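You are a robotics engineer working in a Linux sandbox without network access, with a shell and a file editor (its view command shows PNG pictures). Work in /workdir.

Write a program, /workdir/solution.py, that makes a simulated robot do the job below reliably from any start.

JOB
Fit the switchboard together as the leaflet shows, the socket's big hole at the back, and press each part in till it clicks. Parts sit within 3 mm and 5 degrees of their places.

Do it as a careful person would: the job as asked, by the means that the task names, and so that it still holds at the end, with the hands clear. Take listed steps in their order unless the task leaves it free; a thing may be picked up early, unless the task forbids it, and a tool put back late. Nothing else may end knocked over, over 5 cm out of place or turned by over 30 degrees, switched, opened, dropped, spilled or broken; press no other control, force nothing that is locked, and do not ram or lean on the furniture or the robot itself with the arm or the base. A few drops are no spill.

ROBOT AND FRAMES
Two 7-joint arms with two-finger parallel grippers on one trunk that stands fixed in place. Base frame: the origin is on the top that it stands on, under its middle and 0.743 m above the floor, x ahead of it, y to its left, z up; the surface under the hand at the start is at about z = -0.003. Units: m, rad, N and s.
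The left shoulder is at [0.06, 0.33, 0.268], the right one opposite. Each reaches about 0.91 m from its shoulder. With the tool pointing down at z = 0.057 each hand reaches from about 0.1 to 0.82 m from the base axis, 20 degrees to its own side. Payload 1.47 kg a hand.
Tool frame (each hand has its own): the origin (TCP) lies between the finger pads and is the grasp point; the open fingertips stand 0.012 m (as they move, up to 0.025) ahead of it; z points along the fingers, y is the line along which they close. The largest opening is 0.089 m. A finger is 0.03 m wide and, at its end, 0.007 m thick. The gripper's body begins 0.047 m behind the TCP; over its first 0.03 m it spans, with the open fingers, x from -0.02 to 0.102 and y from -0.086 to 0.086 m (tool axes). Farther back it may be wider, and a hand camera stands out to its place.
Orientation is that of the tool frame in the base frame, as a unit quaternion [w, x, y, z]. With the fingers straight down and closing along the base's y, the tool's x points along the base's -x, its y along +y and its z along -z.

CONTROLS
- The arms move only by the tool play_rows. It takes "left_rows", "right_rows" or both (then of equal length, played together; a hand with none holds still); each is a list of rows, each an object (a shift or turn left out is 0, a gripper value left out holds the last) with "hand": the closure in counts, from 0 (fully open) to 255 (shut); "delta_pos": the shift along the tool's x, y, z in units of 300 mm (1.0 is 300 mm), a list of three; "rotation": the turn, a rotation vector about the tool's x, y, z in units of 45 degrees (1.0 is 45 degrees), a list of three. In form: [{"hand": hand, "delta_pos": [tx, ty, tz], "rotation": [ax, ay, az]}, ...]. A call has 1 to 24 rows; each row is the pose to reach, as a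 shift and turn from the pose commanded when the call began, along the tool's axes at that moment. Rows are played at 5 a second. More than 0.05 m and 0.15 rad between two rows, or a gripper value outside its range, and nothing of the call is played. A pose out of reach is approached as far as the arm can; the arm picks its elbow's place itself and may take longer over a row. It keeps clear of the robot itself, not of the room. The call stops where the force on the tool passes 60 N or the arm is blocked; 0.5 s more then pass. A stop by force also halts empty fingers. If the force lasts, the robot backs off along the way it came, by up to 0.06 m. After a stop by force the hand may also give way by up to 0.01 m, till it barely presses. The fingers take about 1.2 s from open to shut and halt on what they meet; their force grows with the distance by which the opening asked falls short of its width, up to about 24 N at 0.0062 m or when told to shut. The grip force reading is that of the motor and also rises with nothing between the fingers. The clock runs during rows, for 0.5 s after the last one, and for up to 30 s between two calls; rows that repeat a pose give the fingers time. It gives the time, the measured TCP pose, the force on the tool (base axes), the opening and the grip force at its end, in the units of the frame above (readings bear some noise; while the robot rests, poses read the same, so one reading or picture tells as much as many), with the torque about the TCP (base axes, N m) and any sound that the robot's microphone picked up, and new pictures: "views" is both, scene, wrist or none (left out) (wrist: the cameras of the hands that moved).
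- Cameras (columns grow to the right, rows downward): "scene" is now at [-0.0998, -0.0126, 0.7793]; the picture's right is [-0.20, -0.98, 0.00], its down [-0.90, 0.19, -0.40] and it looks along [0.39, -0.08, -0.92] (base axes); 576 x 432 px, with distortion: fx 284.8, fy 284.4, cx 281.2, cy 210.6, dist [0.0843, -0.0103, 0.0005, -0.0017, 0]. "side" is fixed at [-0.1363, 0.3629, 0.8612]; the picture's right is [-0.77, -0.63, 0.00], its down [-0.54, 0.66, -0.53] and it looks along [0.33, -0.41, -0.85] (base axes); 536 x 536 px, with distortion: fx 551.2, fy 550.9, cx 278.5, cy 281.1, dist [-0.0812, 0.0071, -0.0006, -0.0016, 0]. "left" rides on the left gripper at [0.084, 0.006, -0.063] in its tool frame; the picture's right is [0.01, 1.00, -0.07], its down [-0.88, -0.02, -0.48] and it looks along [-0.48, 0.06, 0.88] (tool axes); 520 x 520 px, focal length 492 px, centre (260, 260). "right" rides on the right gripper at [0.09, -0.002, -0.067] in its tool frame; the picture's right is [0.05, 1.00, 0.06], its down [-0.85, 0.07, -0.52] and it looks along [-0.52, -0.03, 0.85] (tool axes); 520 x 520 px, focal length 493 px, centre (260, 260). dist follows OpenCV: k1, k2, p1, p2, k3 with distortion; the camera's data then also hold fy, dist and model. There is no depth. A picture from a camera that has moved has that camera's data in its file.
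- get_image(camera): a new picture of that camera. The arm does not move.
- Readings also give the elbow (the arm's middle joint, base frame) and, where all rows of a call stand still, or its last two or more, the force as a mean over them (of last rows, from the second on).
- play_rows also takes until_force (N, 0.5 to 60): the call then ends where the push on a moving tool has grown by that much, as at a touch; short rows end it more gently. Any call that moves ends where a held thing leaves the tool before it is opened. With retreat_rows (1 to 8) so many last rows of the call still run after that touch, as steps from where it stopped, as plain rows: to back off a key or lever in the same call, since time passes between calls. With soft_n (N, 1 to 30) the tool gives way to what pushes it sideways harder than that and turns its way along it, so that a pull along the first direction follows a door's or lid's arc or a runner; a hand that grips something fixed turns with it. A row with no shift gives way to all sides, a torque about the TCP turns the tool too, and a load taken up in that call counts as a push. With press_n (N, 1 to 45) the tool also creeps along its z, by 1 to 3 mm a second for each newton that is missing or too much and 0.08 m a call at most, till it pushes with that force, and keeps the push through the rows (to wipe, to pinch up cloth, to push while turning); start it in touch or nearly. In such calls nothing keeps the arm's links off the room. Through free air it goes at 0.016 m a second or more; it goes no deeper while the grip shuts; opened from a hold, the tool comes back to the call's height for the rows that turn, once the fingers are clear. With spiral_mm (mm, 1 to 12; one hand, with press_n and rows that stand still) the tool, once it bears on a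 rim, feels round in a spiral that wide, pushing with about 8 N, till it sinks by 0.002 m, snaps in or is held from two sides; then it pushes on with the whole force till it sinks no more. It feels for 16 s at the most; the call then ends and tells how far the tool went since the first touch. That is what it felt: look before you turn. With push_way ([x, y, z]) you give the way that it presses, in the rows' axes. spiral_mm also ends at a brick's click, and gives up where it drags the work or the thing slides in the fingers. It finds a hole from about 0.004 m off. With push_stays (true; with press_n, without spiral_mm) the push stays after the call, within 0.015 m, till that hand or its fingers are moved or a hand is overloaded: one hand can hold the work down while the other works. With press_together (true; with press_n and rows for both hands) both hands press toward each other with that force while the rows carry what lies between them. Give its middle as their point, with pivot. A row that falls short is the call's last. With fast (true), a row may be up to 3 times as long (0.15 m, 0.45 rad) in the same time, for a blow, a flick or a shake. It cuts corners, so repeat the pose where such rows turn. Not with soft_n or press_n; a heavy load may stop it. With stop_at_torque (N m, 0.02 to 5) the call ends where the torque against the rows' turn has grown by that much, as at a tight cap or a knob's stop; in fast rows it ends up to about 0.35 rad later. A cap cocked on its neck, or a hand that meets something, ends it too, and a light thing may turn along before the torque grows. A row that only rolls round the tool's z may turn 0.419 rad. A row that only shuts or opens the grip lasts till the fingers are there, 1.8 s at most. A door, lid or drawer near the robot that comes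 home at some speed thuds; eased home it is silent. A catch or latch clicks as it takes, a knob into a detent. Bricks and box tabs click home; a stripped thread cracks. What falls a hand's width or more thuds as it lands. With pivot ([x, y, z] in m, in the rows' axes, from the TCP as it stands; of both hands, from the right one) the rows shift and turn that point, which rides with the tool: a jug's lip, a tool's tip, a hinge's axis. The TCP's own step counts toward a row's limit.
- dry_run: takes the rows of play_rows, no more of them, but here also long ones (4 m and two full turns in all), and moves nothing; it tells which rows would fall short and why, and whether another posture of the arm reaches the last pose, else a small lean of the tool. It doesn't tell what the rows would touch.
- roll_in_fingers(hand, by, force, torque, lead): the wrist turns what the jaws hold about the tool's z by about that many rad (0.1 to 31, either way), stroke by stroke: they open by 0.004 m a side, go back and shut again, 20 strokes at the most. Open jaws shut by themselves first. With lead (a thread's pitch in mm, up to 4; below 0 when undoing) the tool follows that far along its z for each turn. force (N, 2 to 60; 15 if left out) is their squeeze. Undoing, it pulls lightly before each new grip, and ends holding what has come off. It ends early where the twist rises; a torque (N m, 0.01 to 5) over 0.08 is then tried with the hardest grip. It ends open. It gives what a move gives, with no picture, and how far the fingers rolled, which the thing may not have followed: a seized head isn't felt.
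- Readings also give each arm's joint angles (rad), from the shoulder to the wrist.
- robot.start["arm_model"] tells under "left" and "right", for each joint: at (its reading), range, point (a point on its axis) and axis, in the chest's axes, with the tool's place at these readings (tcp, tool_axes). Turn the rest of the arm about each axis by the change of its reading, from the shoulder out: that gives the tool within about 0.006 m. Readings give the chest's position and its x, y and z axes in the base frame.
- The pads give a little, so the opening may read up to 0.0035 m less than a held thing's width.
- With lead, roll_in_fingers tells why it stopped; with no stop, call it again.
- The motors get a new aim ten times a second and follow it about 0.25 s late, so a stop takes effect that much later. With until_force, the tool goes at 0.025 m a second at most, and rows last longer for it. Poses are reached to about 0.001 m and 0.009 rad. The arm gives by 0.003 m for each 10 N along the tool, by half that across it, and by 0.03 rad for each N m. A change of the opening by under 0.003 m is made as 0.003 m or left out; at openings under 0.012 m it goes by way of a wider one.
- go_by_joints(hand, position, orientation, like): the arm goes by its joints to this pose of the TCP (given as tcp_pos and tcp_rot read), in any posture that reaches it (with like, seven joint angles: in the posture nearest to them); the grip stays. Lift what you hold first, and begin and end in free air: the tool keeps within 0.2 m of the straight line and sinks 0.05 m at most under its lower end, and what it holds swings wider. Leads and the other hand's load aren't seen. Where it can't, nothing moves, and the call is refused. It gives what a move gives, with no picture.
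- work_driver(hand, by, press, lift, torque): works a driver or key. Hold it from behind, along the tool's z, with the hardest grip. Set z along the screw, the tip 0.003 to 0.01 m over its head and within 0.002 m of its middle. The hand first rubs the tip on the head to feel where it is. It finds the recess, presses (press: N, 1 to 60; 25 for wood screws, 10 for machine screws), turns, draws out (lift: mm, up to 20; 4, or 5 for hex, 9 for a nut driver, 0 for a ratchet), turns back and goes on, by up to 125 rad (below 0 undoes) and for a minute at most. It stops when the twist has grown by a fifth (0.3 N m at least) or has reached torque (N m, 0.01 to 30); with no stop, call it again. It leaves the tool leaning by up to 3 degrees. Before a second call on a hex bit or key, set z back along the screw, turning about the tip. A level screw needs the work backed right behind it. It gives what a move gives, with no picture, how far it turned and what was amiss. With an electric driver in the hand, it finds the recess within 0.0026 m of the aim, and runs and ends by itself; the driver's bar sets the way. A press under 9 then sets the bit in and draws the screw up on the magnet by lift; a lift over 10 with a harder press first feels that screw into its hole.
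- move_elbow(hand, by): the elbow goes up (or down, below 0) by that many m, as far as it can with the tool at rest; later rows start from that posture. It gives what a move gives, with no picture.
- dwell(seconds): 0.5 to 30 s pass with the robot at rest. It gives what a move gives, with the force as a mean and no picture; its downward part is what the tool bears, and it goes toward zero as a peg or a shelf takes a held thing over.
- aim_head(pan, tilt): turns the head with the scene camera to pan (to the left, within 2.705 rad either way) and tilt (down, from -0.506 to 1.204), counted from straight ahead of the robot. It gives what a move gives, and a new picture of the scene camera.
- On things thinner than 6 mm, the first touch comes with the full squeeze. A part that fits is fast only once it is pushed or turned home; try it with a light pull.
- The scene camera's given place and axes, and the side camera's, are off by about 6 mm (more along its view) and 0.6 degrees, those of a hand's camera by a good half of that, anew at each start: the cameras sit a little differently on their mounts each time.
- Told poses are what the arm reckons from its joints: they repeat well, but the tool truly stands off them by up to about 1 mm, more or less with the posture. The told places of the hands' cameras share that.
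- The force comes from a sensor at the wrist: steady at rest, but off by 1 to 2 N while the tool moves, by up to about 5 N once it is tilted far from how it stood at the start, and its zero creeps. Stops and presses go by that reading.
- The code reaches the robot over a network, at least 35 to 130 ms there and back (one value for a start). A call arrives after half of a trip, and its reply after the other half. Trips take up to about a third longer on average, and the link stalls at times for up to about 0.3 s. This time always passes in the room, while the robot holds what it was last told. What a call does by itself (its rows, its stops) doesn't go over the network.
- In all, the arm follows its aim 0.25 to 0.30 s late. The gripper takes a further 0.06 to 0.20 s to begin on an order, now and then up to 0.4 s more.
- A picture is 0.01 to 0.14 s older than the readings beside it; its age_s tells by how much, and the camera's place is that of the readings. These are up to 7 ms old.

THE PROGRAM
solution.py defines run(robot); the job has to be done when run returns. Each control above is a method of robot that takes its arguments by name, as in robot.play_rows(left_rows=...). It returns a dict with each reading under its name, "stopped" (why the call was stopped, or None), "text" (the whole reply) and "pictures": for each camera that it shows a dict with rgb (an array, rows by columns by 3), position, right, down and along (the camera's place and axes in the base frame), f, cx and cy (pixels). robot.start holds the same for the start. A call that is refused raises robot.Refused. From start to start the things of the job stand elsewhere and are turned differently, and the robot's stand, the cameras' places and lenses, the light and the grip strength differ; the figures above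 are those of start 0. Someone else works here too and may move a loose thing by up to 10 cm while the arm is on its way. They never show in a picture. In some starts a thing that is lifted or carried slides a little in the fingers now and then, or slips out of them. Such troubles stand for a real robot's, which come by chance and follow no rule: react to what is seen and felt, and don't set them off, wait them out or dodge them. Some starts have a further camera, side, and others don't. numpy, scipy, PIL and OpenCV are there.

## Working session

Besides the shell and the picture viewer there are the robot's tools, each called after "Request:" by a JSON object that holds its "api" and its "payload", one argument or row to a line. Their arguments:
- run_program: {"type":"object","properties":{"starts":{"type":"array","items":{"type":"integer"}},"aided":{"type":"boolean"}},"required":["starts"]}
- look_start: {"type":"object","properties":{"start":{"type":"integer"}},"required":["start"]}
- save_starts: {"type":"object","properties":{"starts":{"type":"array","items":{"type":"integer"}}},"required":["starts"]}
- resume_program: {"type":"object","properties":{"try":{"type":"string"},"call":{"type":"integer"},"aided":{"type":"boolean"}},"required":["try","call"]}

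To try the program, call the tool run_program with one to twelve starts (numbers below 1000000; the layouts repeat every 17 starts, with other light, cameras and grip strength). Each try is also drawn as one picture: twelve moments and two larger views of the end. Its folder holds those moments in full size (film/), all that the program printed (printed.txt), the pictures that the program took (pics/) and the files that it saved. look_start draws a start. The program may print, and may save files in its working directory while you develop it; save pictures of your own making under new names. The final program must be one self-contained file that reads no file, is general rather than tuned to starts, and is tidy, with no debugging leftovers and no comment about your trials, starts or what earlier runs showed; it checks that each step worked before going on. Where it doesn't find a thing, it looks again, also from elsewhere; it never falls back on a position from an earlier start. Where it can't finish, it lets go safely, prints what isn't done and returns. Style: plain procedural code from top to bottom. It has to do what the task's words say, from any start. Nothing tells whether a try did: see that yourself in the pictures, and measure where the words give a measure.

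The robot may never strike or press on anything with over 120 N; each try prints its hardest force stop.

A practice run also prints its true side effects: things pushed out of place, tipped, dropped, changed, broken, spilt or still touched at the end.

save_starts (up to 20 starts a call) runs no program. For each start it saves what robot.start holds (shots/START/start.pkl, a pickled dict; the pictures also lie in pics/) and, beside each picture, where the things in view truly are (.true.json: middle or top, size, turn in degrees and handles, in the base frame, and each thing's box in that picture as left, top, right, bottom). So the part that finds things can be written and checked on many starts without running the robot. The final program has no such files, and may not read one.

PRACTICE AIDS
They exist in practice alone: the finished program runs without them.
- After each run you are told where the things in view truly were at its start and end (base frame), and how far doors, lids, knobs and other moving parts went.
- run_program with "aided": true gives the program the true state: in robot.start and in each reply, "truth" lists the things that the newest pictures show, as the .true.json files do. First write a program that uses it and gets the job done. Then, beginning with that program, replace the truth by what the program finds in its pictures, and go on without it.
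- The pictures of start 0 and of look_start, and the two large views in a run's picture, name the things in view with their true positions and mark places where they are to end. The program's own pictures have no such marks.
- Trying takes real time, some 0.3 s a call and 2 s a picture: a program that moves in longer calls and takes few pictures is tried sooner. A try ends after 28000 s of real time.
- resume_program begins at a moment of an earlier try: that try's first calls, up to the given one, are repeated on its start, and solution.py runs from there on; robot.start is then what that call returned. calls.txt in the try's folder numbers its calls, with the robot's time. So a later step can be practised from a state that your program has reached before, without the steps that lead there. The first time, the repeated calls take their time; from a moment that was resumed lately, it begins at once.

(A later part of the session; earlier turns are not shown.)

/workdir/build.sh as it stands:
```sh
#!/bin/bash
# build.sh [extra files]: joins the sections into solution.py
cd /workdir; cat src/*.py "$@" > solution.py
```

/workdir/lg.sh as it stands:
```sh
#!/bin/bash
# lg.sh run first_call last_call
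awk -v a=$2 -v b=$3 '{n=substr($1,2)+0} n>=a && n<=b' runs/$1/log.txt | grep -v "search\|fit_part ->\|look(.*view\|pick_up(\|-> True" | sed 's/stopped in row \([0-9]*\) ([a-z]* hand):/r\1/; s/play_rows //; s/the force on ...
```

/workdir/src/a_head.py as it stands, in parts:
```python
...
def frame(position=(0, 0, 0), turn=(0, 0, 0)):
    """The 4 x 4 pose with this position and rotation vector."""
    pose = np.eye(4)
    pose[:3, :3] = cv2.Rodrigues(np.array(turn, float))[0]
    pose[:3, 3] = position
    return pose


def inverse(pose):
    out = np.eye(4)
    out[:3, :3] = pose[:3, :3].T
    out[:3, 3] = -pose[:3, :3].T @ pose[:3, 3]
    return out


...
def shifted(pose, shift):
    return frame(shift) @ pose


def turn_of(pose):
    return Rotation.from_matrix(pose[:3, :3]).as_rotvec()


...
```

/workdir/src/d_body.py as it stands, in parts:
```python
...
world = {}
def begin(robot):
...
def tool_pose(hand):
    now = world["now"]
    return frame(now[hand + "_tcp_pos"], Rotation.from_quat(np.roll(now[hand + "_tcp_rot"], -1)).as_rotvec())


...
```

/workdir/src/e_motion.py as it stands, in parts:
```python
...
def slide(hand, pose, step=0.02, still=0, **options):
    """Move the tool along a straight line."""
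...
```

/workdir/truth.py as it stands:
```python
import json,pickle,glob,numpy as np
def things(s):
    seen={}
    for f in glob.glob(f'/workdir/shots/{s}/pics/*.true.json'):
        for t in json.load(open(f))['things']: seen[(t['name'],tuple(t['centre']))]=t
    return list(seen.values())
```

```bash
cd /workdir && cat dev.py show.py t13.py t8.py t14.py; ls runs | tail -30
```

```text
import pickle,json,glob,time,sys
exec(''.join(open(f).read() for f in sorted(glob.glob('/workdir/src/*.py'))))
from sheet import sheet
from truth import things
np.set_printoptions(precision=4,suppress=True,linewidth=170)
def loadpic(f):
    d=json.load(open(f[:-4]+'.json')); d['rgb']=cv2.imread(f)[...,::-1].copy(); return d
exec(open('/workdir/exp_truth.py').read())
class Fake: pass
def load_run(run):
    s=int(run.split('start')[1]); r=Fake(); r.start=pickle.load(open(f'/workdir/shots/{s}/start.pkl','rb')); begin(r)
    V=[]
    for l in pickle.load(open(f'/workdir/runs/{run}/log.pkl','rb')):
        world['now']=l[2]; v=view_of(l[0],l[1]); v['rgb']=l[1]['rgb']; v['log_']=l; V.append(v)
    return s,V
RUNS=['007_start%d'%k for k in (1,2,3,4,5,6,7,8,9,10,12,16)]+['006_start13']
def crop(v,parts,text='',size=200,others=(),pad=12):
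    e=edges_in(v,parts,list(others),2); uv=project(v,e[0] if e else corners_of(parts[0]))[0]; w=np.ptp(uv,axis=0).max()+2*pad; lo=(uv.min(0)+uv.max(0))/2-w/2; z=size/w
    I=cv2.warpAffine(np.uint8((v['shades']*170).clip(0,255)),np.array([[z,0,-lo[0]*z],[0,z,-lo[1]*z]]),(size,size),flags=cv2.INTER_CUBIC)
    for a in (uv-lo)*z: I[int(a[1]+.5),int(a[0]+.5)]=(255,255,0)
    cv2.putText(I,text,(2,12),0,.42,(0,255,0),1); return I
class Log:
    def __init__(s,run):
        run=glob.glob(f'/workdir/runs/*{run}')[-1]; s.d=pickle.load(open(run+'/log.pkl','rb'))
        r=Fake(); r.start=pickle.load(open('/workdir/shots/0/start.pkl','rb')); begin(r)
    def view(s,n):
        c,p,now,w=s.d['log'][n]; world.update(pickle.loads(w)); world['now']=now
        p=dict(p,rgb=cv2.imdecode(p['rgb'],1)); v=view_of(c,p); v['rgb']=p['rgb']; return v
    def room(s):
        world['heights']=s.d['heights']; map_room([])
    def show(s,n,marks=True):
        v=s.view(n); I=np.uint8((v['rgb']*(170/np.percentile(v['rgb'],85))).clip(0,255)); T=[t for t in s.d['tracks'] or [] if t[0]==n]
        for k,(_,P,m) in enumerate(T if marks else []):
            e=edges_in(v,P,[p for t in T if t[1][0]['kind']!=P[0]['kind'] for p in t[1]],2)
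            if e:
                for a in project(v,e[0])[0]: cv2.circle(I,(int(a[0]+.5),int(a[1]+.5)),1,[(255,255,0),(0,255,0),(255,0,255)][k%3],-1)
        cv2.putText(I,str(n),(4,20),0,.7,(255,255,0),2); return I
def why(part,top=5):
    out=[]
    for pose in alike(part['kind'],part['pose']):
        for g in grips_for(part['kind']):
            if lean_cost(part,pose,g,False)==np.inf: continue
            T=pose@g['tool']; h=g['hand']; gap=g['opening']; rows=[]
            for P in working_poses(T):
                bulk,fing=(placed(P[None],b) for b in hand_balls(h,gap)); whole=np.concatenate([bulk,fing],1); Q=postures_for(h,P)
                rows.append([box_gaps(bulk,part_boxes([part]))[0]-.004,box_gaps(fing,part_boxes([part]))[0],box_gaps(whole,STAND_BOXES)[0]-.005,ball_gaps(whole,MAST_BALLS)[0]-.005,room_gaps(whole)[0]-.005,arm_clearance(h,Q,gap,PARKED).max() if len(Q) else -1])
            rows=np.array(rows); out.append((rows.min(),h,round(g['width']*1000),round(np.degrees(np.arctan2(T[2,0],-T[2,2]))),round(np.degrees(heading(T[:,0]))),(rows*1000).round().clip(-99,99).astype(int).tolist()))
    for o in sorted(out,key=lambda o:-o[0])[:top]: print('   ',*o[1:])
from dev import *
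l=Log(sys.argv[1]); N=[int(a) for a in sys.argv[2:]]
ims=[cv2.resize(l.show(abs(n),n>0),(520,520)) for n in N]
if len(N)>6: ims=[cv2.resize(i,(380,380),interpolation=cv2.INTER_AREA) for i in ims]
sheet(ims,'a',min(len(N),3 if len(N)<7 else 4))
from dev import *
l=Log(sys.argv[1]); kind=sys.argv[2]
for n in map(int,sys.argv[3:]):
    v=l.view(n)
    for i,tilt in enumerate(RESTS[kind]):
        for score,pose in guesses([v],kind,tilt,4):
            if score>0.45:
                p,m=refine(v,dict(kind=kind,pose=pose,scale=world['scale']))
                if m>.55: print(n,i,'%.2f %.2f'%(score,m),foot_of(p),'%.3f'%(p['scale']/world['scale']),sight(v,corners_of(p))[1].mean(),kind in CAPS and cap_stuff(v,p))
from dev import *
exec(open('exp_truth.py').read())
class R: pass
for s in range(17):
    r=R(); r.start=pickle.load(open(f'shots/{s}/start.pkl','rb')); begin(r)
    try: from_truth(things(s),True)
    except IndexError: print(s,'no board'); continue
    out=[]
    for p in world['parts'][1:]:
        t=time.time(); m=next_move(p,seat_of(p)); dt=time.time()-t
        ln=lambda T:round(np.degrees(np.arctan2((T@m['grip']['tool'])[2,0],-(T@m['grip']['tool'])[2,2])))
        out.append(p['kind'][:3]+(f" {m['grip']['hand'][0]}{m['moves']} {ln(m['from'])}/{ln(m['to'])} {dt:.1f}s" if m else f' NONE {dt:.1f}'))
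        p['pose']=seat_of(p); p['fitted']=True
    print(s,' | '.join(out))
from dev import *
for s in (7,8,16):
    r=Fake(); r.start=pickle.load(open(f'shots/{s}/start.pkl','rb')); begin(r); from_truth(things(s),True)
    for p in world['parts'][1:]:
        if not next_move(p,seat_of(p)): print(s,p['kind'],foot_of(p),'cap toward',round(np.degrees(heading(p['pose'][:,2])))); why(p)
        p['pose']=seat_of(p); p['fitted']=True
l=Log('011_start3'); l.view(23); l.room(); p=world['parts'][1]; print(foot_of(p)); why(p)
007_start2
007_start3
007_start4
007_start5
007_start6
007_start7
007_start8
007_start9
008_start15
009_start15
010_start15
010_start4
011_start0
011_start1
011_start15
011_start2
011_start3
011_start5
011_start6
011_start9
012_start0
012_start1
012_start15
012_start2
012_start3
012_start5
012_start7
012_start8
013_start15
014_start15
```

```bash
cd /workdir && ls runs/012_start3 runs/012_start3/film | head -40; ./lg.sh 012_start3 30 140 170 | head -120
```

```text
runs/012_start3:
calls.txt
film
film.png
log.pkl
log.txt
pics
printed.txt
solution.py

runs/012_start3/film:
00_0s.png
01_15s.png
02_37s.png
03_65s.png
04_82s.png
05_106s.png
06_128s.png
07_163s.png
08_179s.png
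09_205s.png
10_264s.png
11_295s.png
[42 92] calibrate 9 table -0.0042 scale 1.0045 [1. 1.9 3.4] [-6.1 -0. -0.8]
[42 92] true_up -> None
[43 98] fit_part(socket)
[46 102] adopt soc:[ 0.24 -0.023]/0.82/0
[46 102] next_move(socket, [0.1332 0.199 0.0079]) -> move(right n1 w47 lean 0/0 to [0.133 0.199])
[50 109] track v13 socket 1 m0.75 mm [ 0. -0.2 0.1] deg [0. 0. 0.1] 
[52 114] lower(right, [ 0.24 -0.0232 0.0329]) -> -0.0002
[54 117] insert(right, [0.1332 0.199 0.0079])
[57 121] track v14 socket 1 m0.88 mm [ 0.3 -0. 0.3] deg [ 0. 0.5 -0.1] 
[57 121] track v14 board 1 m0.58 mm [-0.1 0.2 0. ] deg [0. 0. 0.] 
[59 128] ! {'uf': 5} r18 F [0.1328, 0.199, 0.0512] [-0.4, -1.0, 2.3] 0.0467 
[59 128] lower(right, [0.1325 0.1991 0.0461]) -> 0.0051
[61 131] press_home(socket, 0)
[65 135] track v15 board 1 m0.52 mm [ 0.1 -0.3 -0.1] deg [ 0. 0. -0.] FAIL
[65 135] height_in_seat(view15, socket) -> None
[65 135] press_home -> False
[69 140] track v16 pilot light 1 m0.85 mm [-0.2 -0.1 -0.1] deg [-0. 0. -0.1] 
[69 140] adopt soc:None
[74 150] REFUSED go_by_joints it found no way there; nothing moved
[76 153] REFUSED go_by_joints it found no way there; nothing moved
[78 154] REFUSED go_by_joints it found no way there; nothing moved
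[79 154] REFUSED go_by_joints it found no way there; nothing moved
[80 154] REFUSED go_by_joints it found no way there; nothing moved
[80 154] travel(left, [ 0.926 -1.047 -0.438 2.842 -0.036 1.679 -2.37 ]) -> False
[83 157] adopt soc:None
[87 165] adopt soc:None
[98 189] track v22 pilot light 1 m0.75 mm [-0. -0.2 -0. ] deg [-0. 0. 0.4] 
[98 189] adopt soc:None
[101 195] track v23 switch 1 m0.84 mm [-0.3 -0.5 -0. ] deg [ 0. -0. 0.] 
[101 195] track v23 dimmer 1 m0.63 mm [-0.2 -0.5 -0. ] deg [ 0. -0. -0.] 
[101 195] track v23 knob 1 m0.91 mm [-0.2 -0.6 -0. ] deg [0. 0. 0.1] 
[101 195] adopt soc:None
[102 195] REFUSED go_by_joints it found no way there; nothing moved
[104 201] REFUSED go_by_joints it found no way there; nothing moved
[106 202] REFUSED go_by_joints it found no way there; nothing moved
[107 202] REFUSED go_by_joints it found no way there; nothing moved
[108 202] REFUSED go_by_joints it found no way there; nothing moved
[108 202] travel(right, [ 1.297 0.526 -0.012 1.191 0.484 1.576 -1.89 ]) -> False
[115 215] track v24 pilot light 1 m0.87 mm [ 0.2 0.7 -0. ] deg [-0. 0. 0.1] 
[115 215] adopt soc:None
[122 230] adopt soc:None
[125 237] track v26 switch 1 m0.80 mm [-0.3 0.7 -0. ] deg [-0. -0. -1.] 
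[125 237] track v26 pilot light 1 m0.78 mm [-0.4 -0.4 -0. ] deg [ 0. -0. 0.1] 
[125 237] track v26 dimmer 1 m0.84 mm [-0.5 0.5 -0. ] deg [-0. -0. 0.] 
[125 237] track v26 knob 1 m0.90 mm [ 0.4 0.6 -0. ] deg [0. 0. 0.3] 
[125 237] adopt soc:None
[132 254] track v27 pilot light 1 m0.89 mm [ 1.9 0.4 -0. ] deg [-0. -0. 0.] 
[132 254] adopt soc:None
[132 254] look([ 0.04 0.33 -0.004], 0.4000, [4]) -> None
[132 254] look([-0.02 -0.01 -0.004], 0.4000, [4]) -> None
[135 264] track v28 pilot light 1 m0.80 mm [-1.4 0. -0.1] deg [-0. -0. -0.3] 
[135 264] adopt soc:None
```

View /workdir/start0/pics/000_scene.png

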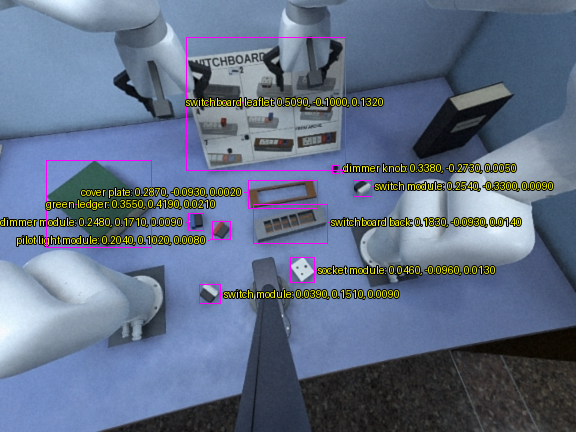

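```bash
cd /workdir && export OMP_NUM_THREADS=1 && python show.py 012_start3 14 15 -15 && cp v/a.png v/b.png; ./lg.sh 012_start7 100 200 170 | head -50
```

```text
[109 266] calibrate 20 table -0.0024 scale 1.0499 [-2.6 -5.8 4. ] [ 3.3 1.9 -0. ]
[109 266] true_up -> None
[110 274] fit_part(socket)
[113 277] track v23 switch 1 m0.78 mm [ 0.4 -0.1 -0. ] deg [-0. -0. 0.1] 
[113 277] adopt soc:[ 0.26 -0.148]/0.81/0
[113 277] next_move(socket, [0.2065 0.0786 0.0102]) -> move(right n1 w49 lean 0/0 to [0.206 0.079])
[117 288] track v24 socket 1 m0.75 mm [ 0.1 0.1 -0. ] deg [0. 0. 0.1] 
[119 293] lower(right, [ 0.26 -0.1486 0.035 ]) -> -0.0002
[121 296] insert(right, [0.2065 0.0786 0.0102])
[124 300] track v25 socket 1 m0.86 mm [ 0.1 0.1 -0.2] deg [ 0. 0.4 -0.2] 
[124 300] track v25 board 1 m0.60 mm [0.4 0.1 0.2] deg [0. 0. 0.1] 
[126 307] ! {'uf': 5} r17 F [0.2068, 0.0788, 0.0546] [0.2, -0.2, -0.4] 0.0486 
[126 307] lower(right, [0.207 0.0788 0.0484]) -> 0.0062
[128 310] press_home(socket, 0)
[132 313] track v26 board 1 m0.62 mm [-0.1 0.1 -0.1] deg [0. 0. 0.] 
[132 313] track v26 socket 1 m0.83 mm [-0.1 0.7 -5.4] deg [-0.2 -0.3 0.1] 
[132 313] height_in_seat(view26, socket) -> 0.0018
[135 319] lower(right, [0.2067 0.0787 0.0669], 10, 0.0020) -> 0.0013
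[136 322] ! {'uf': 25} snap [0.2066, 0.0818, 0.0667] [-3.6, -3.9, 20.0] 0.0167 
[136 322] lower(right, [0.2067 0.0787 0.0569], 25, 0.0010) -> 0.0098
[140 327] track v27 board 1 m0.61 mm [-0.1 0.1 0.1] deg [ 0. 0. -0.1] 
[140 327] track v27 socket 1 m0.85 mm [ 0. -0.2 -1.1] deg [0.4 0.1 0.1] 
[140 327] height_in_seat(view27, socket) -> 0.0007
[140 327] fit_part(switch)
[144 333] track v28 knob 1 m0.90 mm [ 0.1 0. -0.1] deg [ 0. 0. -0.] 
[144 333] adopt swi:[ 0.225 -0.229]/0.77/82
[144 333] next_move(switch, [0.2133 0.0424 0.0104]) -> move(left n2 w42 lean 0/0 to [ 0.25 -0.14])
[152 351] track v29 switch 1 m0.84 mm [-0.2 -0. 0.1] deg [ 0. -0. -0.1] 
[154 356] lower(left, [ 0.2278 -0.2401 0.0265]) -> 0.0005
[156 359] set_down(left, [ 0.25 -0.14 0.0068])
[159 362] track v30 switch 1 m0.67 mm [-0.4 -0.4 0.1] deg [-0.1 0.9 -0.2] 
[161 367] lower(left, [ 0.275 -0.1543 0.0259], 4) -> 0.0010
[167 374] adopt swi:[ 0.265 -0.148]/0.86/82
[167 374] next_move(switch, [0.2133 0.0424 0.0104]) -> move(right n1 w42 lean 55/-28 to [0.213 0.042])
[176 392] track v32 switch 1 m0.95 mm [ 0. 0.5 -0.1] deg [-0. 0. 0.2] 
[178 398] lower(right, [ 0.2848 -0.1588 0.0265]) -> 0.0001
[180 401] insert(right, [0.2133 0.0424 0.0104])
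[184 409] track v33 switch 1 m0.93 mm [-0.8 0.3 0.1] deg [ 0.1 -0.8 0. ] 
[184 409] track v33 board 2 m0.73 mm [ 0.2 -0.1 0.1] deg [ 0. 0. -0.1] 
[186 416] ! {'uf': 5} r17 F [0.2169, 0.0279, 0.0594] [1.7, 1.1, 1.2] 0.0422 
[186 416] lower(right, [0.2164 0.0274 0.0518]) -> 0.0076
[188 419] press_home(switch, 1)
[191 422] track v34 board 2 m0.79 mm [ 0. -0.4 -0. ] deg [0. 0. 0.] 
[191 422] track v34 switch 1 m0.66 mm [-0. -0.2 0.3] deg [5.1 1.8 0.6] 
[191 422] height_in_seat(view34, switch) -> 0.0088
[194 430] ! {'uf': 10} r11 F [0.2157, 0.0362, 0.0739] [1.4, -0.7, 1.4] 0.016 
[194 430] lower(right, [0.2147 0.036 0.0691], 10, 0.0020) -> 0.0048
[195 433] ! {'uf': 25} snap [0.2151, 0.0362, 0.0688] [0.2, -9.7, 21.1] 0.0167 
[195 433] lower(right, [0.2147 0.036 0.0591], 25, 0.0010) -> 0.0097
[199 438] track v35 board 2 m0.76 mm [-0.2 0.1 0.1] deg [0. 0. 0.] 
```

View /workdir/v/b.png

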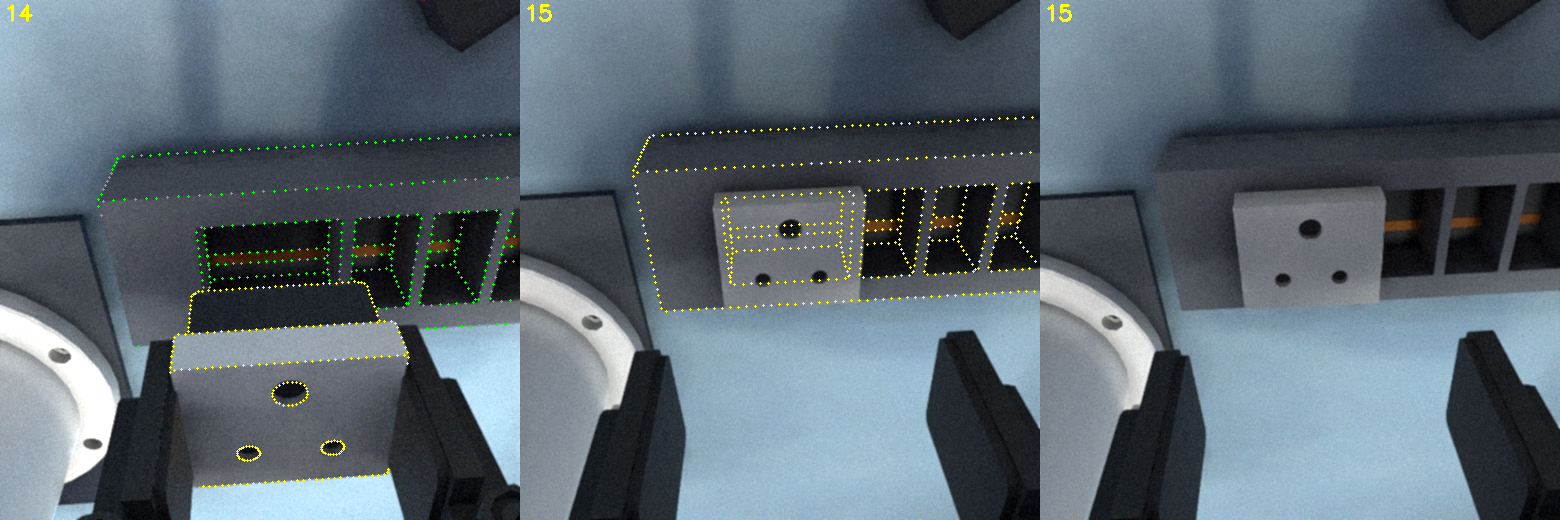

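```bash
cd /workdir && export OMP_NUM_THREADS=1 && grep -n "pil" runs/012_start7/log.txt | cut -c1-150 | head -30; grep -n "look(" runs/012_start7/log.txt | tail -22 | cut -c1-120
```

```text
4:[13 28]     adopt boa:None soc:[ 0.254 -0.144]/0.80/0 swi:[ 0.219 -0.224]/0.89/82 swi:None pil:None dim:None cov:None kno:[ 0.367 -0.281]/0.59/0
6:[20 46]     adopt boa:None soc:[ 0.254 -0.144]/0.80/0 swi:[ 0.219 -0.224]/0.89/82 swi:None pil:None dim:[0.237 0.281]/0.74/82 cov:None kno:[ 0.367 -
8:[24 58]     adopt boa:None soc:[ 0.254 -0.144]/0.80/0 swi:[ 0.219 -0.224]/0.89/82 swi:None pil:[0.081 0.234]/0.60/80 dim:[0.237 0.279]/0.75/82 cov:N
10:[34 81]     adopt boa:None soc:[ 0.254 -0.144]/0.80/0 swi:[ 0.219 -0.224]/0.89/82 swi:None pil:[0.081 0.234]/0.60/80 dim:[0.237 0.279]/0.75/82 cov:
12:[44 104]     adopt boa:None soc:[ 0.254 -0.144]/0.80/0 swi:[ 0.219 -0.224]/0.89/82 swi:None pil:[0.081 0.234]/0.60/80 dim:[0.237 0.279]/0.75/82 cov
14:[48 112]     adopt boa:None soc:[ 0.261 -0.152]/0.88/0 swi:[ 0.219 -0.224]/0.89/82 swi:None pil:[0.081 0.234]/0.60/80 dim:[0.237 0.279]/0.75/82 cov
16:[54 129]     adopt boa:None soc:[ 0.261 -0.152]/0.88/0 swi:[ 0.219 -0.224]/0.89/82 swi:None pil:[0.081 0.234]/0.60/80 dim:[0.237 0.279]/0.75/82 cov
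18:[57 138]     adopt boa:None soc:[ 0.261 -0.152]/0.88/0 swi:[ 0.219 -0.224]/0.89/82 swi:None pil:[0.081 0.234]/0.60/80 dim:[0.237 0.279]/0.75/82 cov
20:[60 148]     adopt boa:None soc:[ 0.261 -0.152]/0.88/0 swi:[ 0.219 -0.224]/0.89/82 swi:None pil:[0.081 0.234]/0.60/80 dim:[0.237 0.279]/0.75/82 cov
22:[68 169]     adopt boa:None soc:[ 0.261 -0.152]/0.88/0 swi:[ 0.219 -0.224]/0.89/82 swi:None pil:[0.081 0.234]/0.60/80 dim:[0.237 0.279]/0.75/82 cov
25:[72 182]     adopt boa:None soc:[ 0.261 -0.152]/0.88/0 swi:[ 0.219 -0.224]/0.89/82 swi:[ 0.095 -0.018]/0.63/80 pil:[0.081 0.234]/0.60/80 dim:[0.237
29:[80 204]     adopt boa:None soc:[ 0.261 -0.152]/0.88/0 swi:[ 0.219 -0.224]/0.89/82 swi:[ 0.095 -0.018]/0.63/80 pil:[0.081 0.234]/0.60/80 dim:[0.237
31:[84 212]     adopt boa:[0.212 0.035]/0.78/0 soc:[ 0.261 -0.152]/0.88/0 swi:[ 0.219 -0.225]/0.89/82 swi:[0.083 0.003]/0.78/82 pil:[0.081 0.233]/0.60
164:[253 530] fit_part(pilot light)
168:[257 536]     adopt pil:None
170:[260 540]     adopt pil:None
172:[267 555]     adopt pil:None
177:[278 576]     adopt pil:None
180:[281 582]     adopt pil:None
182:[284 586]     adopt pil:None
185:[287 590]     adopt pil:None
187:[295 606]     adopt pil:None
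191:[298 609]     adopt pil:None
193:[301 615]     adopt pil:None
196:[305 622]     adopt pil:None
38:[96 245]     look([0.215 0.03  0.015], 0.2200, [3], [1], [4.189 4.712 5.236 5.76 ]) -> view19
39:[103 257]     look([0.215 0.03  0.015], 0.2200, [3], [1], [0.    0.524 1.047 1.571]) -> view20
40:[106 263]     look([0.215 0.03  0.015], 0.2200, [3], [1], [2.094 2.618 3.142 3.665]) -> view21
41:[109 266]     look([0.215 0.03  0.015], 0.2200, [3], [1], [4.189 4.712 5.236 5.76 ]) -> view22
47:[113 277]     look([ 0.26  -0.13  -0.002], 0.3000, [4]) -> view23
77:[144 333]     look([ 0.22  -0.21  -0.002], 0.3000, [4]) -> view28
91:[167 374]     look([ 0.26  -0.13  -0.002], 0.3000, [4]) -> view31
121:[203 444]     look([ 0.1   -0.01  -0.002], 0.3000, [4]) -> view36
134:[224 480]     look([ 0.3    0.15  -0.002], 0.3000, [4]) -> view39
166:[257 536]     look([ 0.1    0.21  -0.002], 0.3000, [4]) -> view44
169:[260 540]     look([ 0.08   0.27  -0.002], 0.3000, [4]) -> view45
171:[267 555]     look([ 0.02   0.27  -0.002], 0.3000, [4]) -> view46
175:[278 576]     look([ 0.1    0.21  -0.002], 0.4000, [4]) -> view50
178:[281 582]     look([ 0.08   0.27  -0.002], 0.4000, [4]) -> view51
181:[284 586]     look([ 0.32   0.01  -0.002], 0.4000, [4]) -> view52
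183:[287 590]     look([ 0.12   0.31  -0.002], 0.4000, [4]) -> view53
186:[295 606]     look([ 0.02   0.27  -0.002], 0.4000, [4]) -> view54
188:[295 606]     look([ 0.06   0.33  -0.002], 0.4000, [4]) -> None
189:[298 609]     look([ 0.14   0.25  -0.002], 0.4000, [4]) -> view55
192:[301 615]     look([ 0.     0.33  -0.002], 0.4000, [4]) -> view56
194:[301 615]     look([ 0.     0.03  -0.002], 0.4000, [4]) -> None
195:[305 622]     look([-0.02   0.23  -0.002], 0.4000, [4]) -> view57
```

```bash
cd /workdir && export OMP_NUM_THREADS=1 && python show.py 012_start7 -44 -45 -50 && python t13.py 012_start7 "pilot light" 44 45 50 51 55; python - <<'E'
from truth import things
for t in things(7).values() if isinstance(things(7),dict) else things(7):
    if 'pilot' in str(t): print(t)
E
```

```text
44 1 0.94 0.81 [ 0.0931  0.2388 -0.0024] 0.999 0.8571428571428571 red
44 3 0.65 0.56 [ 0.2344  0.2703 -0.0024] 0.986 1.0 white
45 1 0.91 0.77 [ 0.0928  0.2389 -0.0024] 0.994 0.8571428571428571 red
50 1 0.93 0.85 [ 0.0926  0.2392 -0.0024] 0.993 0.8571428571428571 red
51 1 0.88 0.65 [ 0.0928  0.2389 -0.0024] 0.995 0.8214285714285714 red
55 1 0.94 0.90 [ 0.0921  0.2387 -0.0024] 1.000 0.8571428571428571 red
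{'name': 'pilot light module', 'centre': [0.093, 0.239, 0.009], 'size': [0.024, 0.042, 0.033], 'yaw': 120.0, 'tilt': 83, 'foot_top_z': [-0.005, 0.023]}
```

View /workdir/v/a.png

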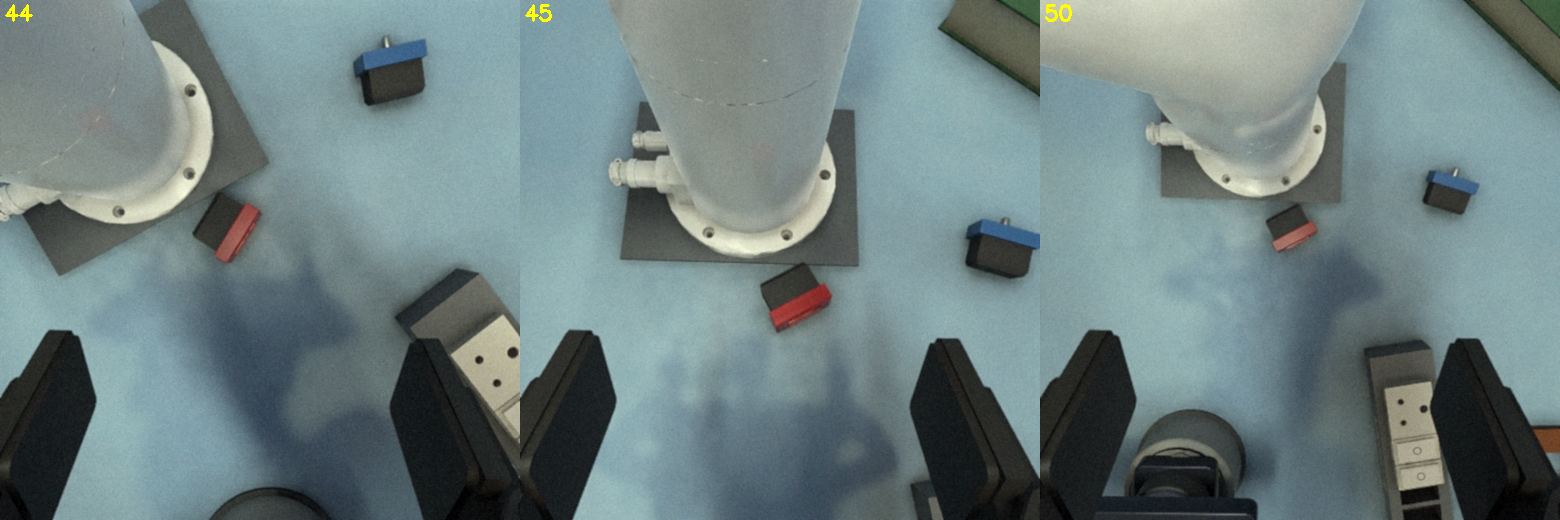

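```bash
cd /workdir && for s in 0 1 8; do echo == $s; grep -n "fit_part\|next_move\|insert ->\|press_home ->\|REFUSED" runs/012_start$s/log.txt | sed 's/  */ /g' | cut -c1-130 | awk '/REFUSED/{r++; next} {print} END{print r, "refusals"}' | head -16; done; for s in 0 1 2 3 5 7 8 15; do grep -c REFUSED runs/012_start$s/log.txt; done
```

```text
== 0
24:[48 111] fit_part(socket)
29:[51 114] next_move(socket, [ 0.1857 -0.1413 0.0094]) -> move(left n1 w49 lean 0/0 to [ 0.186 -0.141])
39:[66 144] insert -> True
52:[79 166] press_home -> True
53:[79 166] fit_part -> True
54:[79 166] fit_part(switch)
60:[83 172] next_move(switch, [ 0.1847 -0.1049 0.009 ]) -> move(left n2 w42 lean 0/0 to [ 0.29 -0.36])
74:[102 206] next_move(switch, [ 0.1847 -0.1049 0.009 ]) -> move(right n1 w42 lean 55/-28 to [ 0.185 -0.105])
99:[142 303] insert -> False
114:[156 322] next_move(switch, [ 0.1808 -0.1048 0.0092]) -> move(right n1 w42 lean 0/0 to [ 0.181 -0.105])
138:[187 408] insert -> False
156:[204 432] next_move(switch, [ 0.1798 -0.1097 0.0091]) -> move(right n1 w42 lean 0/0 to [ 0.18 -0.11])
170:[215 450] next_move(switch, [ 0.1797 -0.1088 0.0093]) -> move(right n1 w42 lean 0/0 to [ 0.18 -0.109])
194:[246 535] insert -> False
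215:[263 558] next_move(switch, [ 0.1785 -0.1148 0.0092]) -> move(right n1 w42 lean 0/0 to [ 0.178 -0.115])
239:[294 646] insert -> False
== 1
30:[72 170] fit_part(socket)
36:[75 174] next_move(socket, [ 0.2903 -0.1646 0.0074]) -> move(right n1 w41 lean 28/28 to [ 0.29 -0.165])
50:[92 201] next_move(socket, [ 0.2904 -0.165 0.0075]) -> move(left n1 w41 lean 41/41 to [ 0.29 -0.165])
85:[152 328] next_move(socket, [ 0.2905 -0.1644 0.0075]) -> move(left n1 w41 lean 41/41 to [ 0.29 -0.164])
126:[213 443] next_move(socket, [ 0.2904 -0.1642 0.0076]) -> move(left n1 w41 lean 41/41 to [ 0.29 -0.164])
160:[265 555] next_move(socket, [ 0.2902 -0.1644 0.0076]) -> move(right n1 w47 lean -28/-28 to [ 0.29 -0.164])
174:[282 581] next_move(socket, [ 0.2897 -0.1645 0.0076]) -> move(right n1 w47 lean -28/-28 to [ 0.29 -0.165])
184:[297 610] insert -> True
198:[310 633] press_home -> True
199:[310 633] fit_part -> True
200:[310 633] fit_part(switch)
205:[314 639] next_move(switch, [ 0.3049 -0.1968 0.0072]) -> move(right n1 w41 lean -28/55 to [ 0.305 -0.197])
229:[346 724] insert -> False
244:[361 746] next_move(switch, [ 0.3031 -0.2005 0.0076]) -> move(right n1 w41 lean -28/55 to [ 0.303 -0.2 ])
268:[393 831] insert -> False
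283:[408 854] next_move(switch, [ 0.3087 -0.2071 0.0075]) -> move(right n1 w41 lean 55/-28 to [ 0.309 -0.207])
== 8
31:[65 176] fit_part(socket)
36:[69 181] next_move(socket, [0.1624 0.0154 0.0041]) -> move(left n1 w41 lean -28/-28 to [0.162 0.015])
48:[94 223] insert -> True
60:[105 241] press_home -> True
61:[105 241] fit_part -> True
62:[105 241] fit_part(switch)
68:[109 247] next_move(switch, [ 0.1526 -0.02 0.0041]) -> move(right n2 w41 lean -28/55 to [0.25 0.12])
83:[133 290] next_move(switch, [ 0.1526 -0.02 0.0041]) -> move(left n1 w41 lean 41/41 to [ 0.153 -0.02 ])
102:[163 348] insert -> True
104:[163 348] press_home -> False
107:[163 348] next_move(switch, [ 0.1522 -0.0203 0.0041]) -> move(left n1 w41 lean 41/41 to [ 0.152 -0.02 ])
131:[194 418] insert -> True
133:[194 418] press_home -> False
136:[194 418] next_move(switch, [ 0.1442 -0.0167 0.0042]) -> move(left n1 w41 lean 43/41 to [ 0.144 -0.017])
160:[225 480] insert -> True
162:[225 480] press_home -> False
1
6
0
15
2
1
2
1
```

```bash
cd /workdir && ./lg.sh 012_start1 75 152 140 | head -48; echo; ./lg.sh 012_start8 133 164 140; ./lg.sh 012_start0 102 142 140
```

```text
[75 174] track v17 knob 1 m0.82 mm [-0.2 -0.4 -0. ] deg [ 0. 0. -0.] 
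[75 174] adopt soc:[ 0.189 -0.418]/0.83/0
[75 174] next_move(socket, [ 0.2903 -0.1646 0.0074]) -> move(right n1 w41 lean 28/28 to [ 0.29 -0.165])
[79 180] track v18 socket 1 m0.97 mm [-0.3 0.3 -0.1] deg [ 0. 0. -0.] 
[81 185] lower(right, [ 0.1926 -0.4162 0.0375]) -> -0.0002
[83 188] pick_up -> False
[85 192] find_board()
[89 198] track v19 board 1 m0.85 mm [ 0.1 -0.4 0.2] deg [ 0. 0. -0.] 
[92 201] track v20 knob 1 m0.84 mm [-0.2 0. -0. ] deg [ 0. 0. -0.] 
[92 201] adopt soc:[ 0.137 -0.425]/0.79/0
[92 201] next_move(socket, [ 0.2904 -0.165 0.0075]) -> move(left n1 w41 lean 41/41 to [ 0.29 -0.165])
[102 219] track v21 socket 1 m0.99 mm [-0.3 0.6 -0.2] deg [0. 0. 0.1] 
[104 223] lower(left, [ 0.1428 -0.4223 0.0372]) -> 0.0193
[105 224] pick_up -> False
[105 224] find_board()
[109 229] track v22 board 1 m0.93 mm [0. 0.6 0.1] deg [ 0. 0. -0.] 
[112 232] adopt soc:None swi:[ 0.433 -0.401]/0.93/82 swi:None pil:None dim:None cov:None kno:[ 0.262 -0.379]/0.67/0
[115 240] adopt soc:None swi:[ 0.433 -0.401]/0.93/82 swi:[ 0.37 -0.057]/0.91/82 pil:[0.429 0.047]/0.74/82 dim:[0.262 0.019]/0.70/82 cov:None
[118 249] adopt soc:[ 0.137 -0.425]/0.82/0 swi:[ 0.433 -0.401]/0.93/82 swi:[ 0.37 -0.057]/0.91/82 pil:[0.429 0.047]/0.74/82 dim:[0.262 0.019
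[121 255] adopt soc:[ 0.137 -0.425]/0.82/0 swi:[ 0.433 -0.401]/0.93/82 swi:[ 0.37 -0.057]/0.91/82 pil:[0.429 0.047]/0.74/82 dim:[0.262 0.019
[130 274] adopt soc:[ 0.137 -0.425]/0.82/0 swi:[ 0.433 -0.401]/0.93/82 swi:[ 0.37 -0.057]/0.91/82 pil:[0.429 0.047]/0.74/82 dim:[0.262 0.019
[133 282] adopt soc:[ 0.137 -0.425]/0.82/0 swi:[ 0.433 -0.401]/0.93/82 swi:[ 0.37 -0.057]/0.91/82 pil:[0.429 0.047]/0.74/82 dim:[0.262 0.019
[136 289] adopt soc:[ 0.137 -0.425]/0.82/0 swi:[ 0.433 -0.401]/0.93/82 swi:[ 0.37 -0.057]/0.91/82 pil:[0.429 0.047]/0.74/82 dim:[0.262 0.019
[139 297] adopt soc:[ 0.137 -0.425]/0.82/0 swi:[ 0.433 -0.401]/0.93/82 swi:[ 0.37 -0.057]/0.91/82 pil:[0.429 0.047]/0.78/82 dim:[0.262 0.019
[142 306] adopt soc:[ 0.137 -0.426]/0.88/0 swi:[ 0.433 -0.401]/0.93/82 swi:[ 0.37 -0.057]/0.91/82 pil:[0.429 0.047]/0.78/82 dim:[0.262 0.019
[152 328] track v35 switch 1 m0.87 mm [-0.3 -0.4 0. ] deg [0. 0. 0.1] 
[152 328] track v35 knob 1 m0.97 mm [-0.3 -0.3 -0. ] deg [0. 0. 0.1] 
[152 328] adopt cov:[ 0.413 -0.266]/0.85/0
[152 328] next_move(socket, [ 0.2905 -0.1644 0.0075]) -> move(left n1 w41 lean 41/41 to [ 0.29 -0.164])

[133 290] track v24 pilot light 1 m0.93 mm [ 0.3 1.4 -0. ] deg [-0. 0. 0.1] 
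[133 290] track v24 dimmer 1 m0.81 mm [-0.1 0.6 -0. ] deg [-0. 0. -0.2] 
[133 290] adopt swi:[0.251 0.119]/0.79/0
[133 290] next_move(switch, [ 0.1526 -0.02 0.0041]) -> move(left n1 w41 lean 41/41 to [ 0.153 -0.02 ])
[141 305] track v25 switch 1 m0.95 mm [ 1.3 0.3 -0.2] deg [ 0. 0. -0.] 
[143 310] lower(left, [0.2593 0.1019 0.0318]) -> 0.0005
[145 313] insert(left, [ 0.1526 -0.02 0.0041])
[148 315] track v26 switch 1 m0.65 mm [ 1. -0.3 -0.2] deg [-0. 0.5 -0.4] 
[148 315] track v26 board 2 m0.83 mm [-0.3 0.2 -0.1] deg [ 0. 0. -0.] 
[150 321] ! {'uf': 5} r15 F [0.148, -0.0368, 0.0567] [-0.2, -0.2, -3.2] 0.0413 
[150 321] lower(left, [ 0.1479 -0.0373 0.0449]) -> 0.0118
[153 324] track v27 switch 1 m0.74 mm [-0.5 0. 0.1] deg [ 0.2 0.3 -0.1] 
[153 324] track v27 board 2 m0.82 mm [ 0.1 -0.3 0.1] deg [ 0. 0. -0.] 
[155 329] ! {'uf': 5} r15 F [0.1486, -0.0371, 0.0565] [0.2, 0.4, -2.6] 0.0413 
[155 329] lower(left, [ 0.148 -0.0371 0.0455]) -> 0.0110
[158 332] track v28 switch 1 m0.70 mm [ 0.4 -0.1 -0.2] deg [-0.2 0.9 0.1] 
[158 332] track v28 board 2 m0.83 mm [-0.3 -0.2 0. ] deg [0. 0. 0.] 
[160 337] ! {'uf': 5} r15 F [0.1475, -0.0366, 0.0562] [0.1, 0.1, -4.8] 0.0413 
[160 337] lower(left, [ 0.148 -0.037 0.0453]) -> 0.0109
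[161 344] ! {'press_n': 10, 'spiral_mm': 3} [0.14, -0.0332, 0.0529] [-5.6, -2.9, 2.3] 0.0413 
[163 348] press_home(switch, 1)
[163 348] press_home -> False
[163 348] next_move(switch, [ 0.1522 -0.0203 0.0041]) -> move(left n1 w41 lean 41/41 to [ 0.152 -0.02 ])
[102 206] track v22 knob 1 m0.77 mm [ 1. -0.2 -0. ] deg [ 0. 0. -0.1] 
[102 206] adopt swi:[ 0.29 -0.343]/0.83/82
[102 206] next_move(switch, [ 0.1847 -0.1049 0.009 ]) -> move(right n1 w42 lean 55/-28 to [ 0.185 -0.105])
[112 223] track v23 switch 1 m0.87 mm [-1. 1.2 0. ] deg [-0. -0. 0.1] 
[114 228] lower(right, [ 0.2884 -0.3225 0.0258]) -> -0.0005
[116 231] insert(right, [ 0.1847 -0.1049 0.009 ])
[118 232] REFUSED go_by_joints it found no way there; nothing moved
[122 238] track v24 switch 1 m0.86 mm [-0.3 -0.3 0.7] deg [-0.2 0.5 0. ] 
[122 238] track v24 board 2 m0.80 mm [-1.4 -1.8 0.2] deg [0. 0. 0.] 
[124 244] ! {'uf': 5} r14 F [0.1827, -0.0917, 0.0647] [-0.4, -0.2, 2.0] 0.0419 
[124 244] lower(right, [ 0.1824 -0.0915 0.0512]) -> 0.0135
[127 246] track v25 switch 1 m0.87 mm [ 0.4 -0.4 -0.3] deg [-0.1 0. -0.1] 
[127 246] track v25 board 2 m0.70 mm [-0.1 0.4 -0.2] deg [ 0. 0. -0.] 
[129 252] ! {'uf': 5} r13 F [0.1824, -0.0918, 0.0649] [-0.7, 0.1, 1.8] 0.0419 
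[129 252] lower(right, [ 0.1827 -0.0915 0.051 ]) -> 0.0139
[132 254] track v26 switch 1 m0.87 mm [-0.1 -0.1 0.2] deg [ 0. -0.1 0. ] 
[132 254] track v26 board 2 m0.71 mm [-0.1 -0.2 -0.1] deg [ 0. 0. -0.] 
[134 259] ! {'uf': 5} r13 F [0.1823, -0.0911, 0.0648] [-0.9, 0.2, 1.6] 0.0419 
[134 259] lower(right, [ 0.1827 -0.0915 0.051 ]) -> 0.0138
[135 276] ! {'press_n': 10, 'spiral_mm': 3} [0.18, -0.0906, 0.0631] [-2.4, -3.0, 10.1] 0.0419 
[138 279] track v27 switch 1 m0.89 mm [ 0.1 0.3 -0.1] deg [0.1 0.2 0.1] 
[138 279] track v27 board 2 m0.74 mm [-2.4 1. -0. ] deg [ 0. 0. -0.9] 
[140 284] ! {'uf': 5} r14 F [0.1806, -0.0904, 0.0647] [-0.9, 0.0, 1.9] 0.0419 
[140 284] lower(right, [ 0.1801 -0.0905 0.0509]) -> 0.0138
[141 302] ! {'press_n': 10, 'spiral_mm': 3} [0.1811, -0.0901, 0.0631] [-3.1, -0.6, 7.3] 0.0419 
[142 303] insert -> False
[142 303] set_down(right, [ 0.27 0.06 -0.0032], [ 0.27 0.06 -0.0032], [0.27 0.06 0.0059], [ 0.27 0.06 -0.0032], [ 0.27 0.06 -0.0032], [0.27 
```

```bash
cd /workdir && sed -n '103,106p' runs/012_start1/calls.txt | cut -c1-600; sed -n '74,80p' runs/012_start3/calls.txt | cut -c1-330; export OMP_NUM_THREADS=1; python show.py 012_start1 18 -20 21
```

```text
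103 220.6 s play_rows
104 222.8 s play_rows
105 224.2 s play_rows
106 226.1 s go_by_joints
74 152.8 s go_by_joints
75 154.1 s go_by_joints
76 156.1 s go_by_joints
77 157.2 s dwell
78 157.3 s get_image
79 163.2 s go_by_joints
80 164.2 s go_by_joints
```

View /workdir/v/a.png

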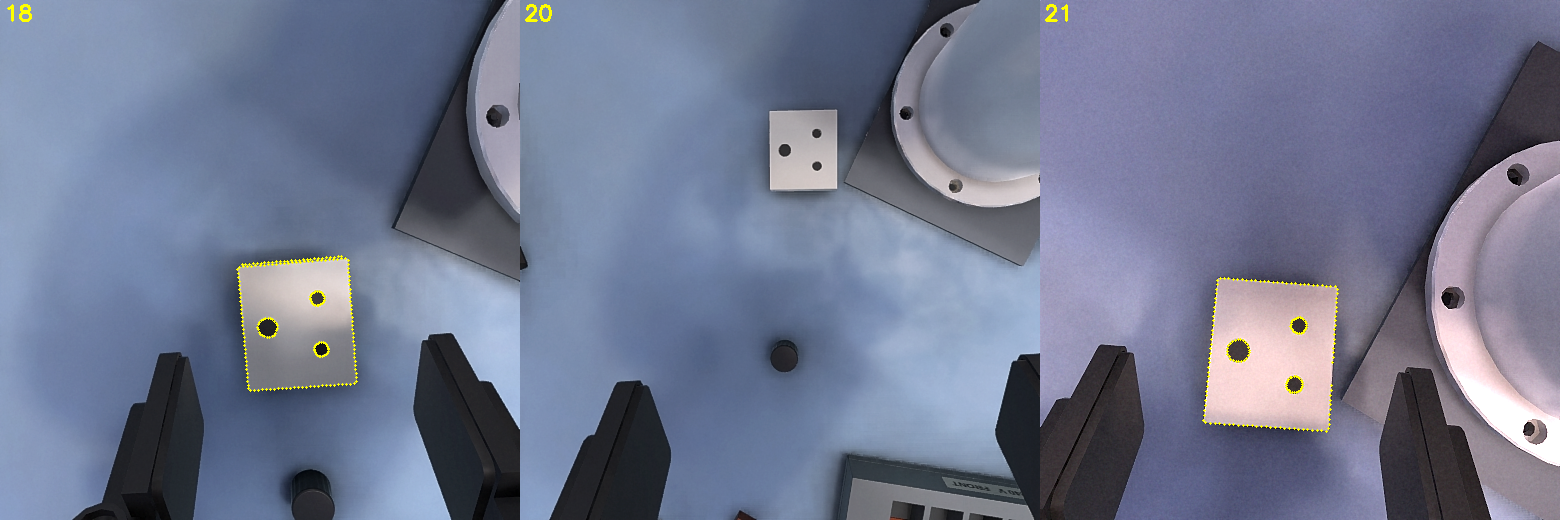

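```bash
cd /workdir && cat > exp5.py <<'E'


import pickle
def run(robot):
    start = pickle.load(open('/workdir/shots/1/start.pkl', 'rb'))
    class F: pass
    f = F(); f.start = start; begin(f); world['robot'] = robot; world['now'].update(robot.start)
    hand = 'left'; world['aim'][hand] = T = tool_pose(hand); out = []
    def dry(P):
        c = inverse(T) @ P
        r = robot.dry_run(left_rows=[{"delta_pos": (c[:3, 3] / 0.3).tolist(), "rotation": (turn_of(c) / (np.pi / 4)).tolist()}])
        out.append((T, P, {k: v for k, v in r.items() if k != 'pictures'}, dict(world['now'], pictures=None))); return r
    goal = T.copy(); goal[:3, 3] = [0.1428, -0.4223, 0.0372]
    r = dry(goal); print({k: v for k, v in r.items() if k != 'pictures'})
    rng = np.random.default_rng(0)
    for k in range(60):
        dry(shifted(T, rng.normal(0, 0.03, 3) + [-0.03, 0.03, 0]) @ frame(turn=rng.normal(0, 0.2, 3)))
    r = slide(hand, goal, 0.003, until_force=5); print(r['text'][:700])
    pickle.dump((out, dict(world['now'], pictures=None)), open('dry.pkl', 'wb'))
E
./build.sh exp5.py
```

```text
(no output)
```

Request:
{"api": "resume_program", "payload": {
  "try": "012_start1",
  "call": 103
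}}

```text
start 1: the program ran to its end; ended at 226 s after 62 calls; force stops 0; side effects: none; picture: runs/015_start1/film.png
truly, at the start (base frame, m): switchboard back middle [0.305, -0.21, 0.011], turned -73.0 degrees; socket module middle [0.19, -0.418, 0.01], turned -153.0 degrees; switch module middle [0.371, -0.057, 0.006], turned 77.0 degrees; switch module middle [0.433, -0.401, 0.006], turned 68.0 degrees; pilot light module middle [0.429, 0.047, 0.006], turned 171.0 degrees; dimmer module middle [0.262, 0.019, 0.006], turned -91.0 degrees; cover plate middle [0.414, -0.265, -0.001], turned -94.0 degrees; dimmer knob middle [0.262, -0.379, 0.002], turned -112.0 degrees; switchboard leaflet middle [0.591, -0.105, 0.128], turned -94.0 degrees; black ledger middle [0.32, -0.701, 0.021], turned -134.0 degrees; green ledger middle [0.396, 0.323, 0.021], turned -56.0 degrees
truly, at the end (base frame, m): switchboard back middle [0.305, -0.21, 0.011], turned -73.0 degrees; socket module middle [0.138, -0.425, 0.01], turned -154.0 degrees; switch module middle [0.371, -0.057, 0.006], turned 77.0 degrees; switch module middle [0.433, -0.401, 0.006], turned 68.0 degrees; pilot light module middle [0.429, 0.047, 0.006], turned 171.0 degrees; dimmer module middle [0.262, 0.019, 0.006], turned -91.0 degrees; cover plate middle [0.414, -0.265, -0.001], turned -94.0 degrees; dimmer knob middle [0.262, -0.379, 0.002], turned -112.0 degrees; black ledger middle [0.32, -0.701, 0.021], turned -134.0 degrees
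{'stopped': None, 'text': "left hand would fall short: row 1 (row 1: the arm would meet the robot's body; short by 0.02 m and 0.0 rad; no clear posture reaches the last pose from here)", 'left hand would fall short': "row 1 (row 1: the arm would meet the robot's body; short by 0.02 m and 0.0 rad; no clear posture reaches the last pose from here)"}
time: 226.0
left_tcp_pos: [0.1493, -0.4195, 0.0552]
left_tcp_rot: [-0.345, -0.209, 0.912, -0.078]
left_ft_force: [0.1, 0.0, 0.1]
left_torque: [0.0, 0.02, -0.01]
left_finger_gap: 0.0608
left_finger_force: 0.0
left_joint angles: [1.264, 1.312, -0.007, 0.609, 0.78, 1.222, -1.709]
left_elbow: [0.1499, 0.0471, 0.292]
left hand out of reach, approached as far as the arm can: row 9 (row 9: the arm would meet the robot's body; short by 0.005 m and 0.0 rad)
right_tcp_pos: [0.0562, -0.3134, 1.1361]
right_tcp_rot: [0.784, -0.001, 0.0, -0.621]
right_ft_force: [0.1, -0.2, -0.6]
right_torque: [-0.04, 0.07, -0.07]
right_finger_gap: 0.0887
right_finger_force: 0.1
right_joint angles: [1.735, -0.304, 0.012, 0
```

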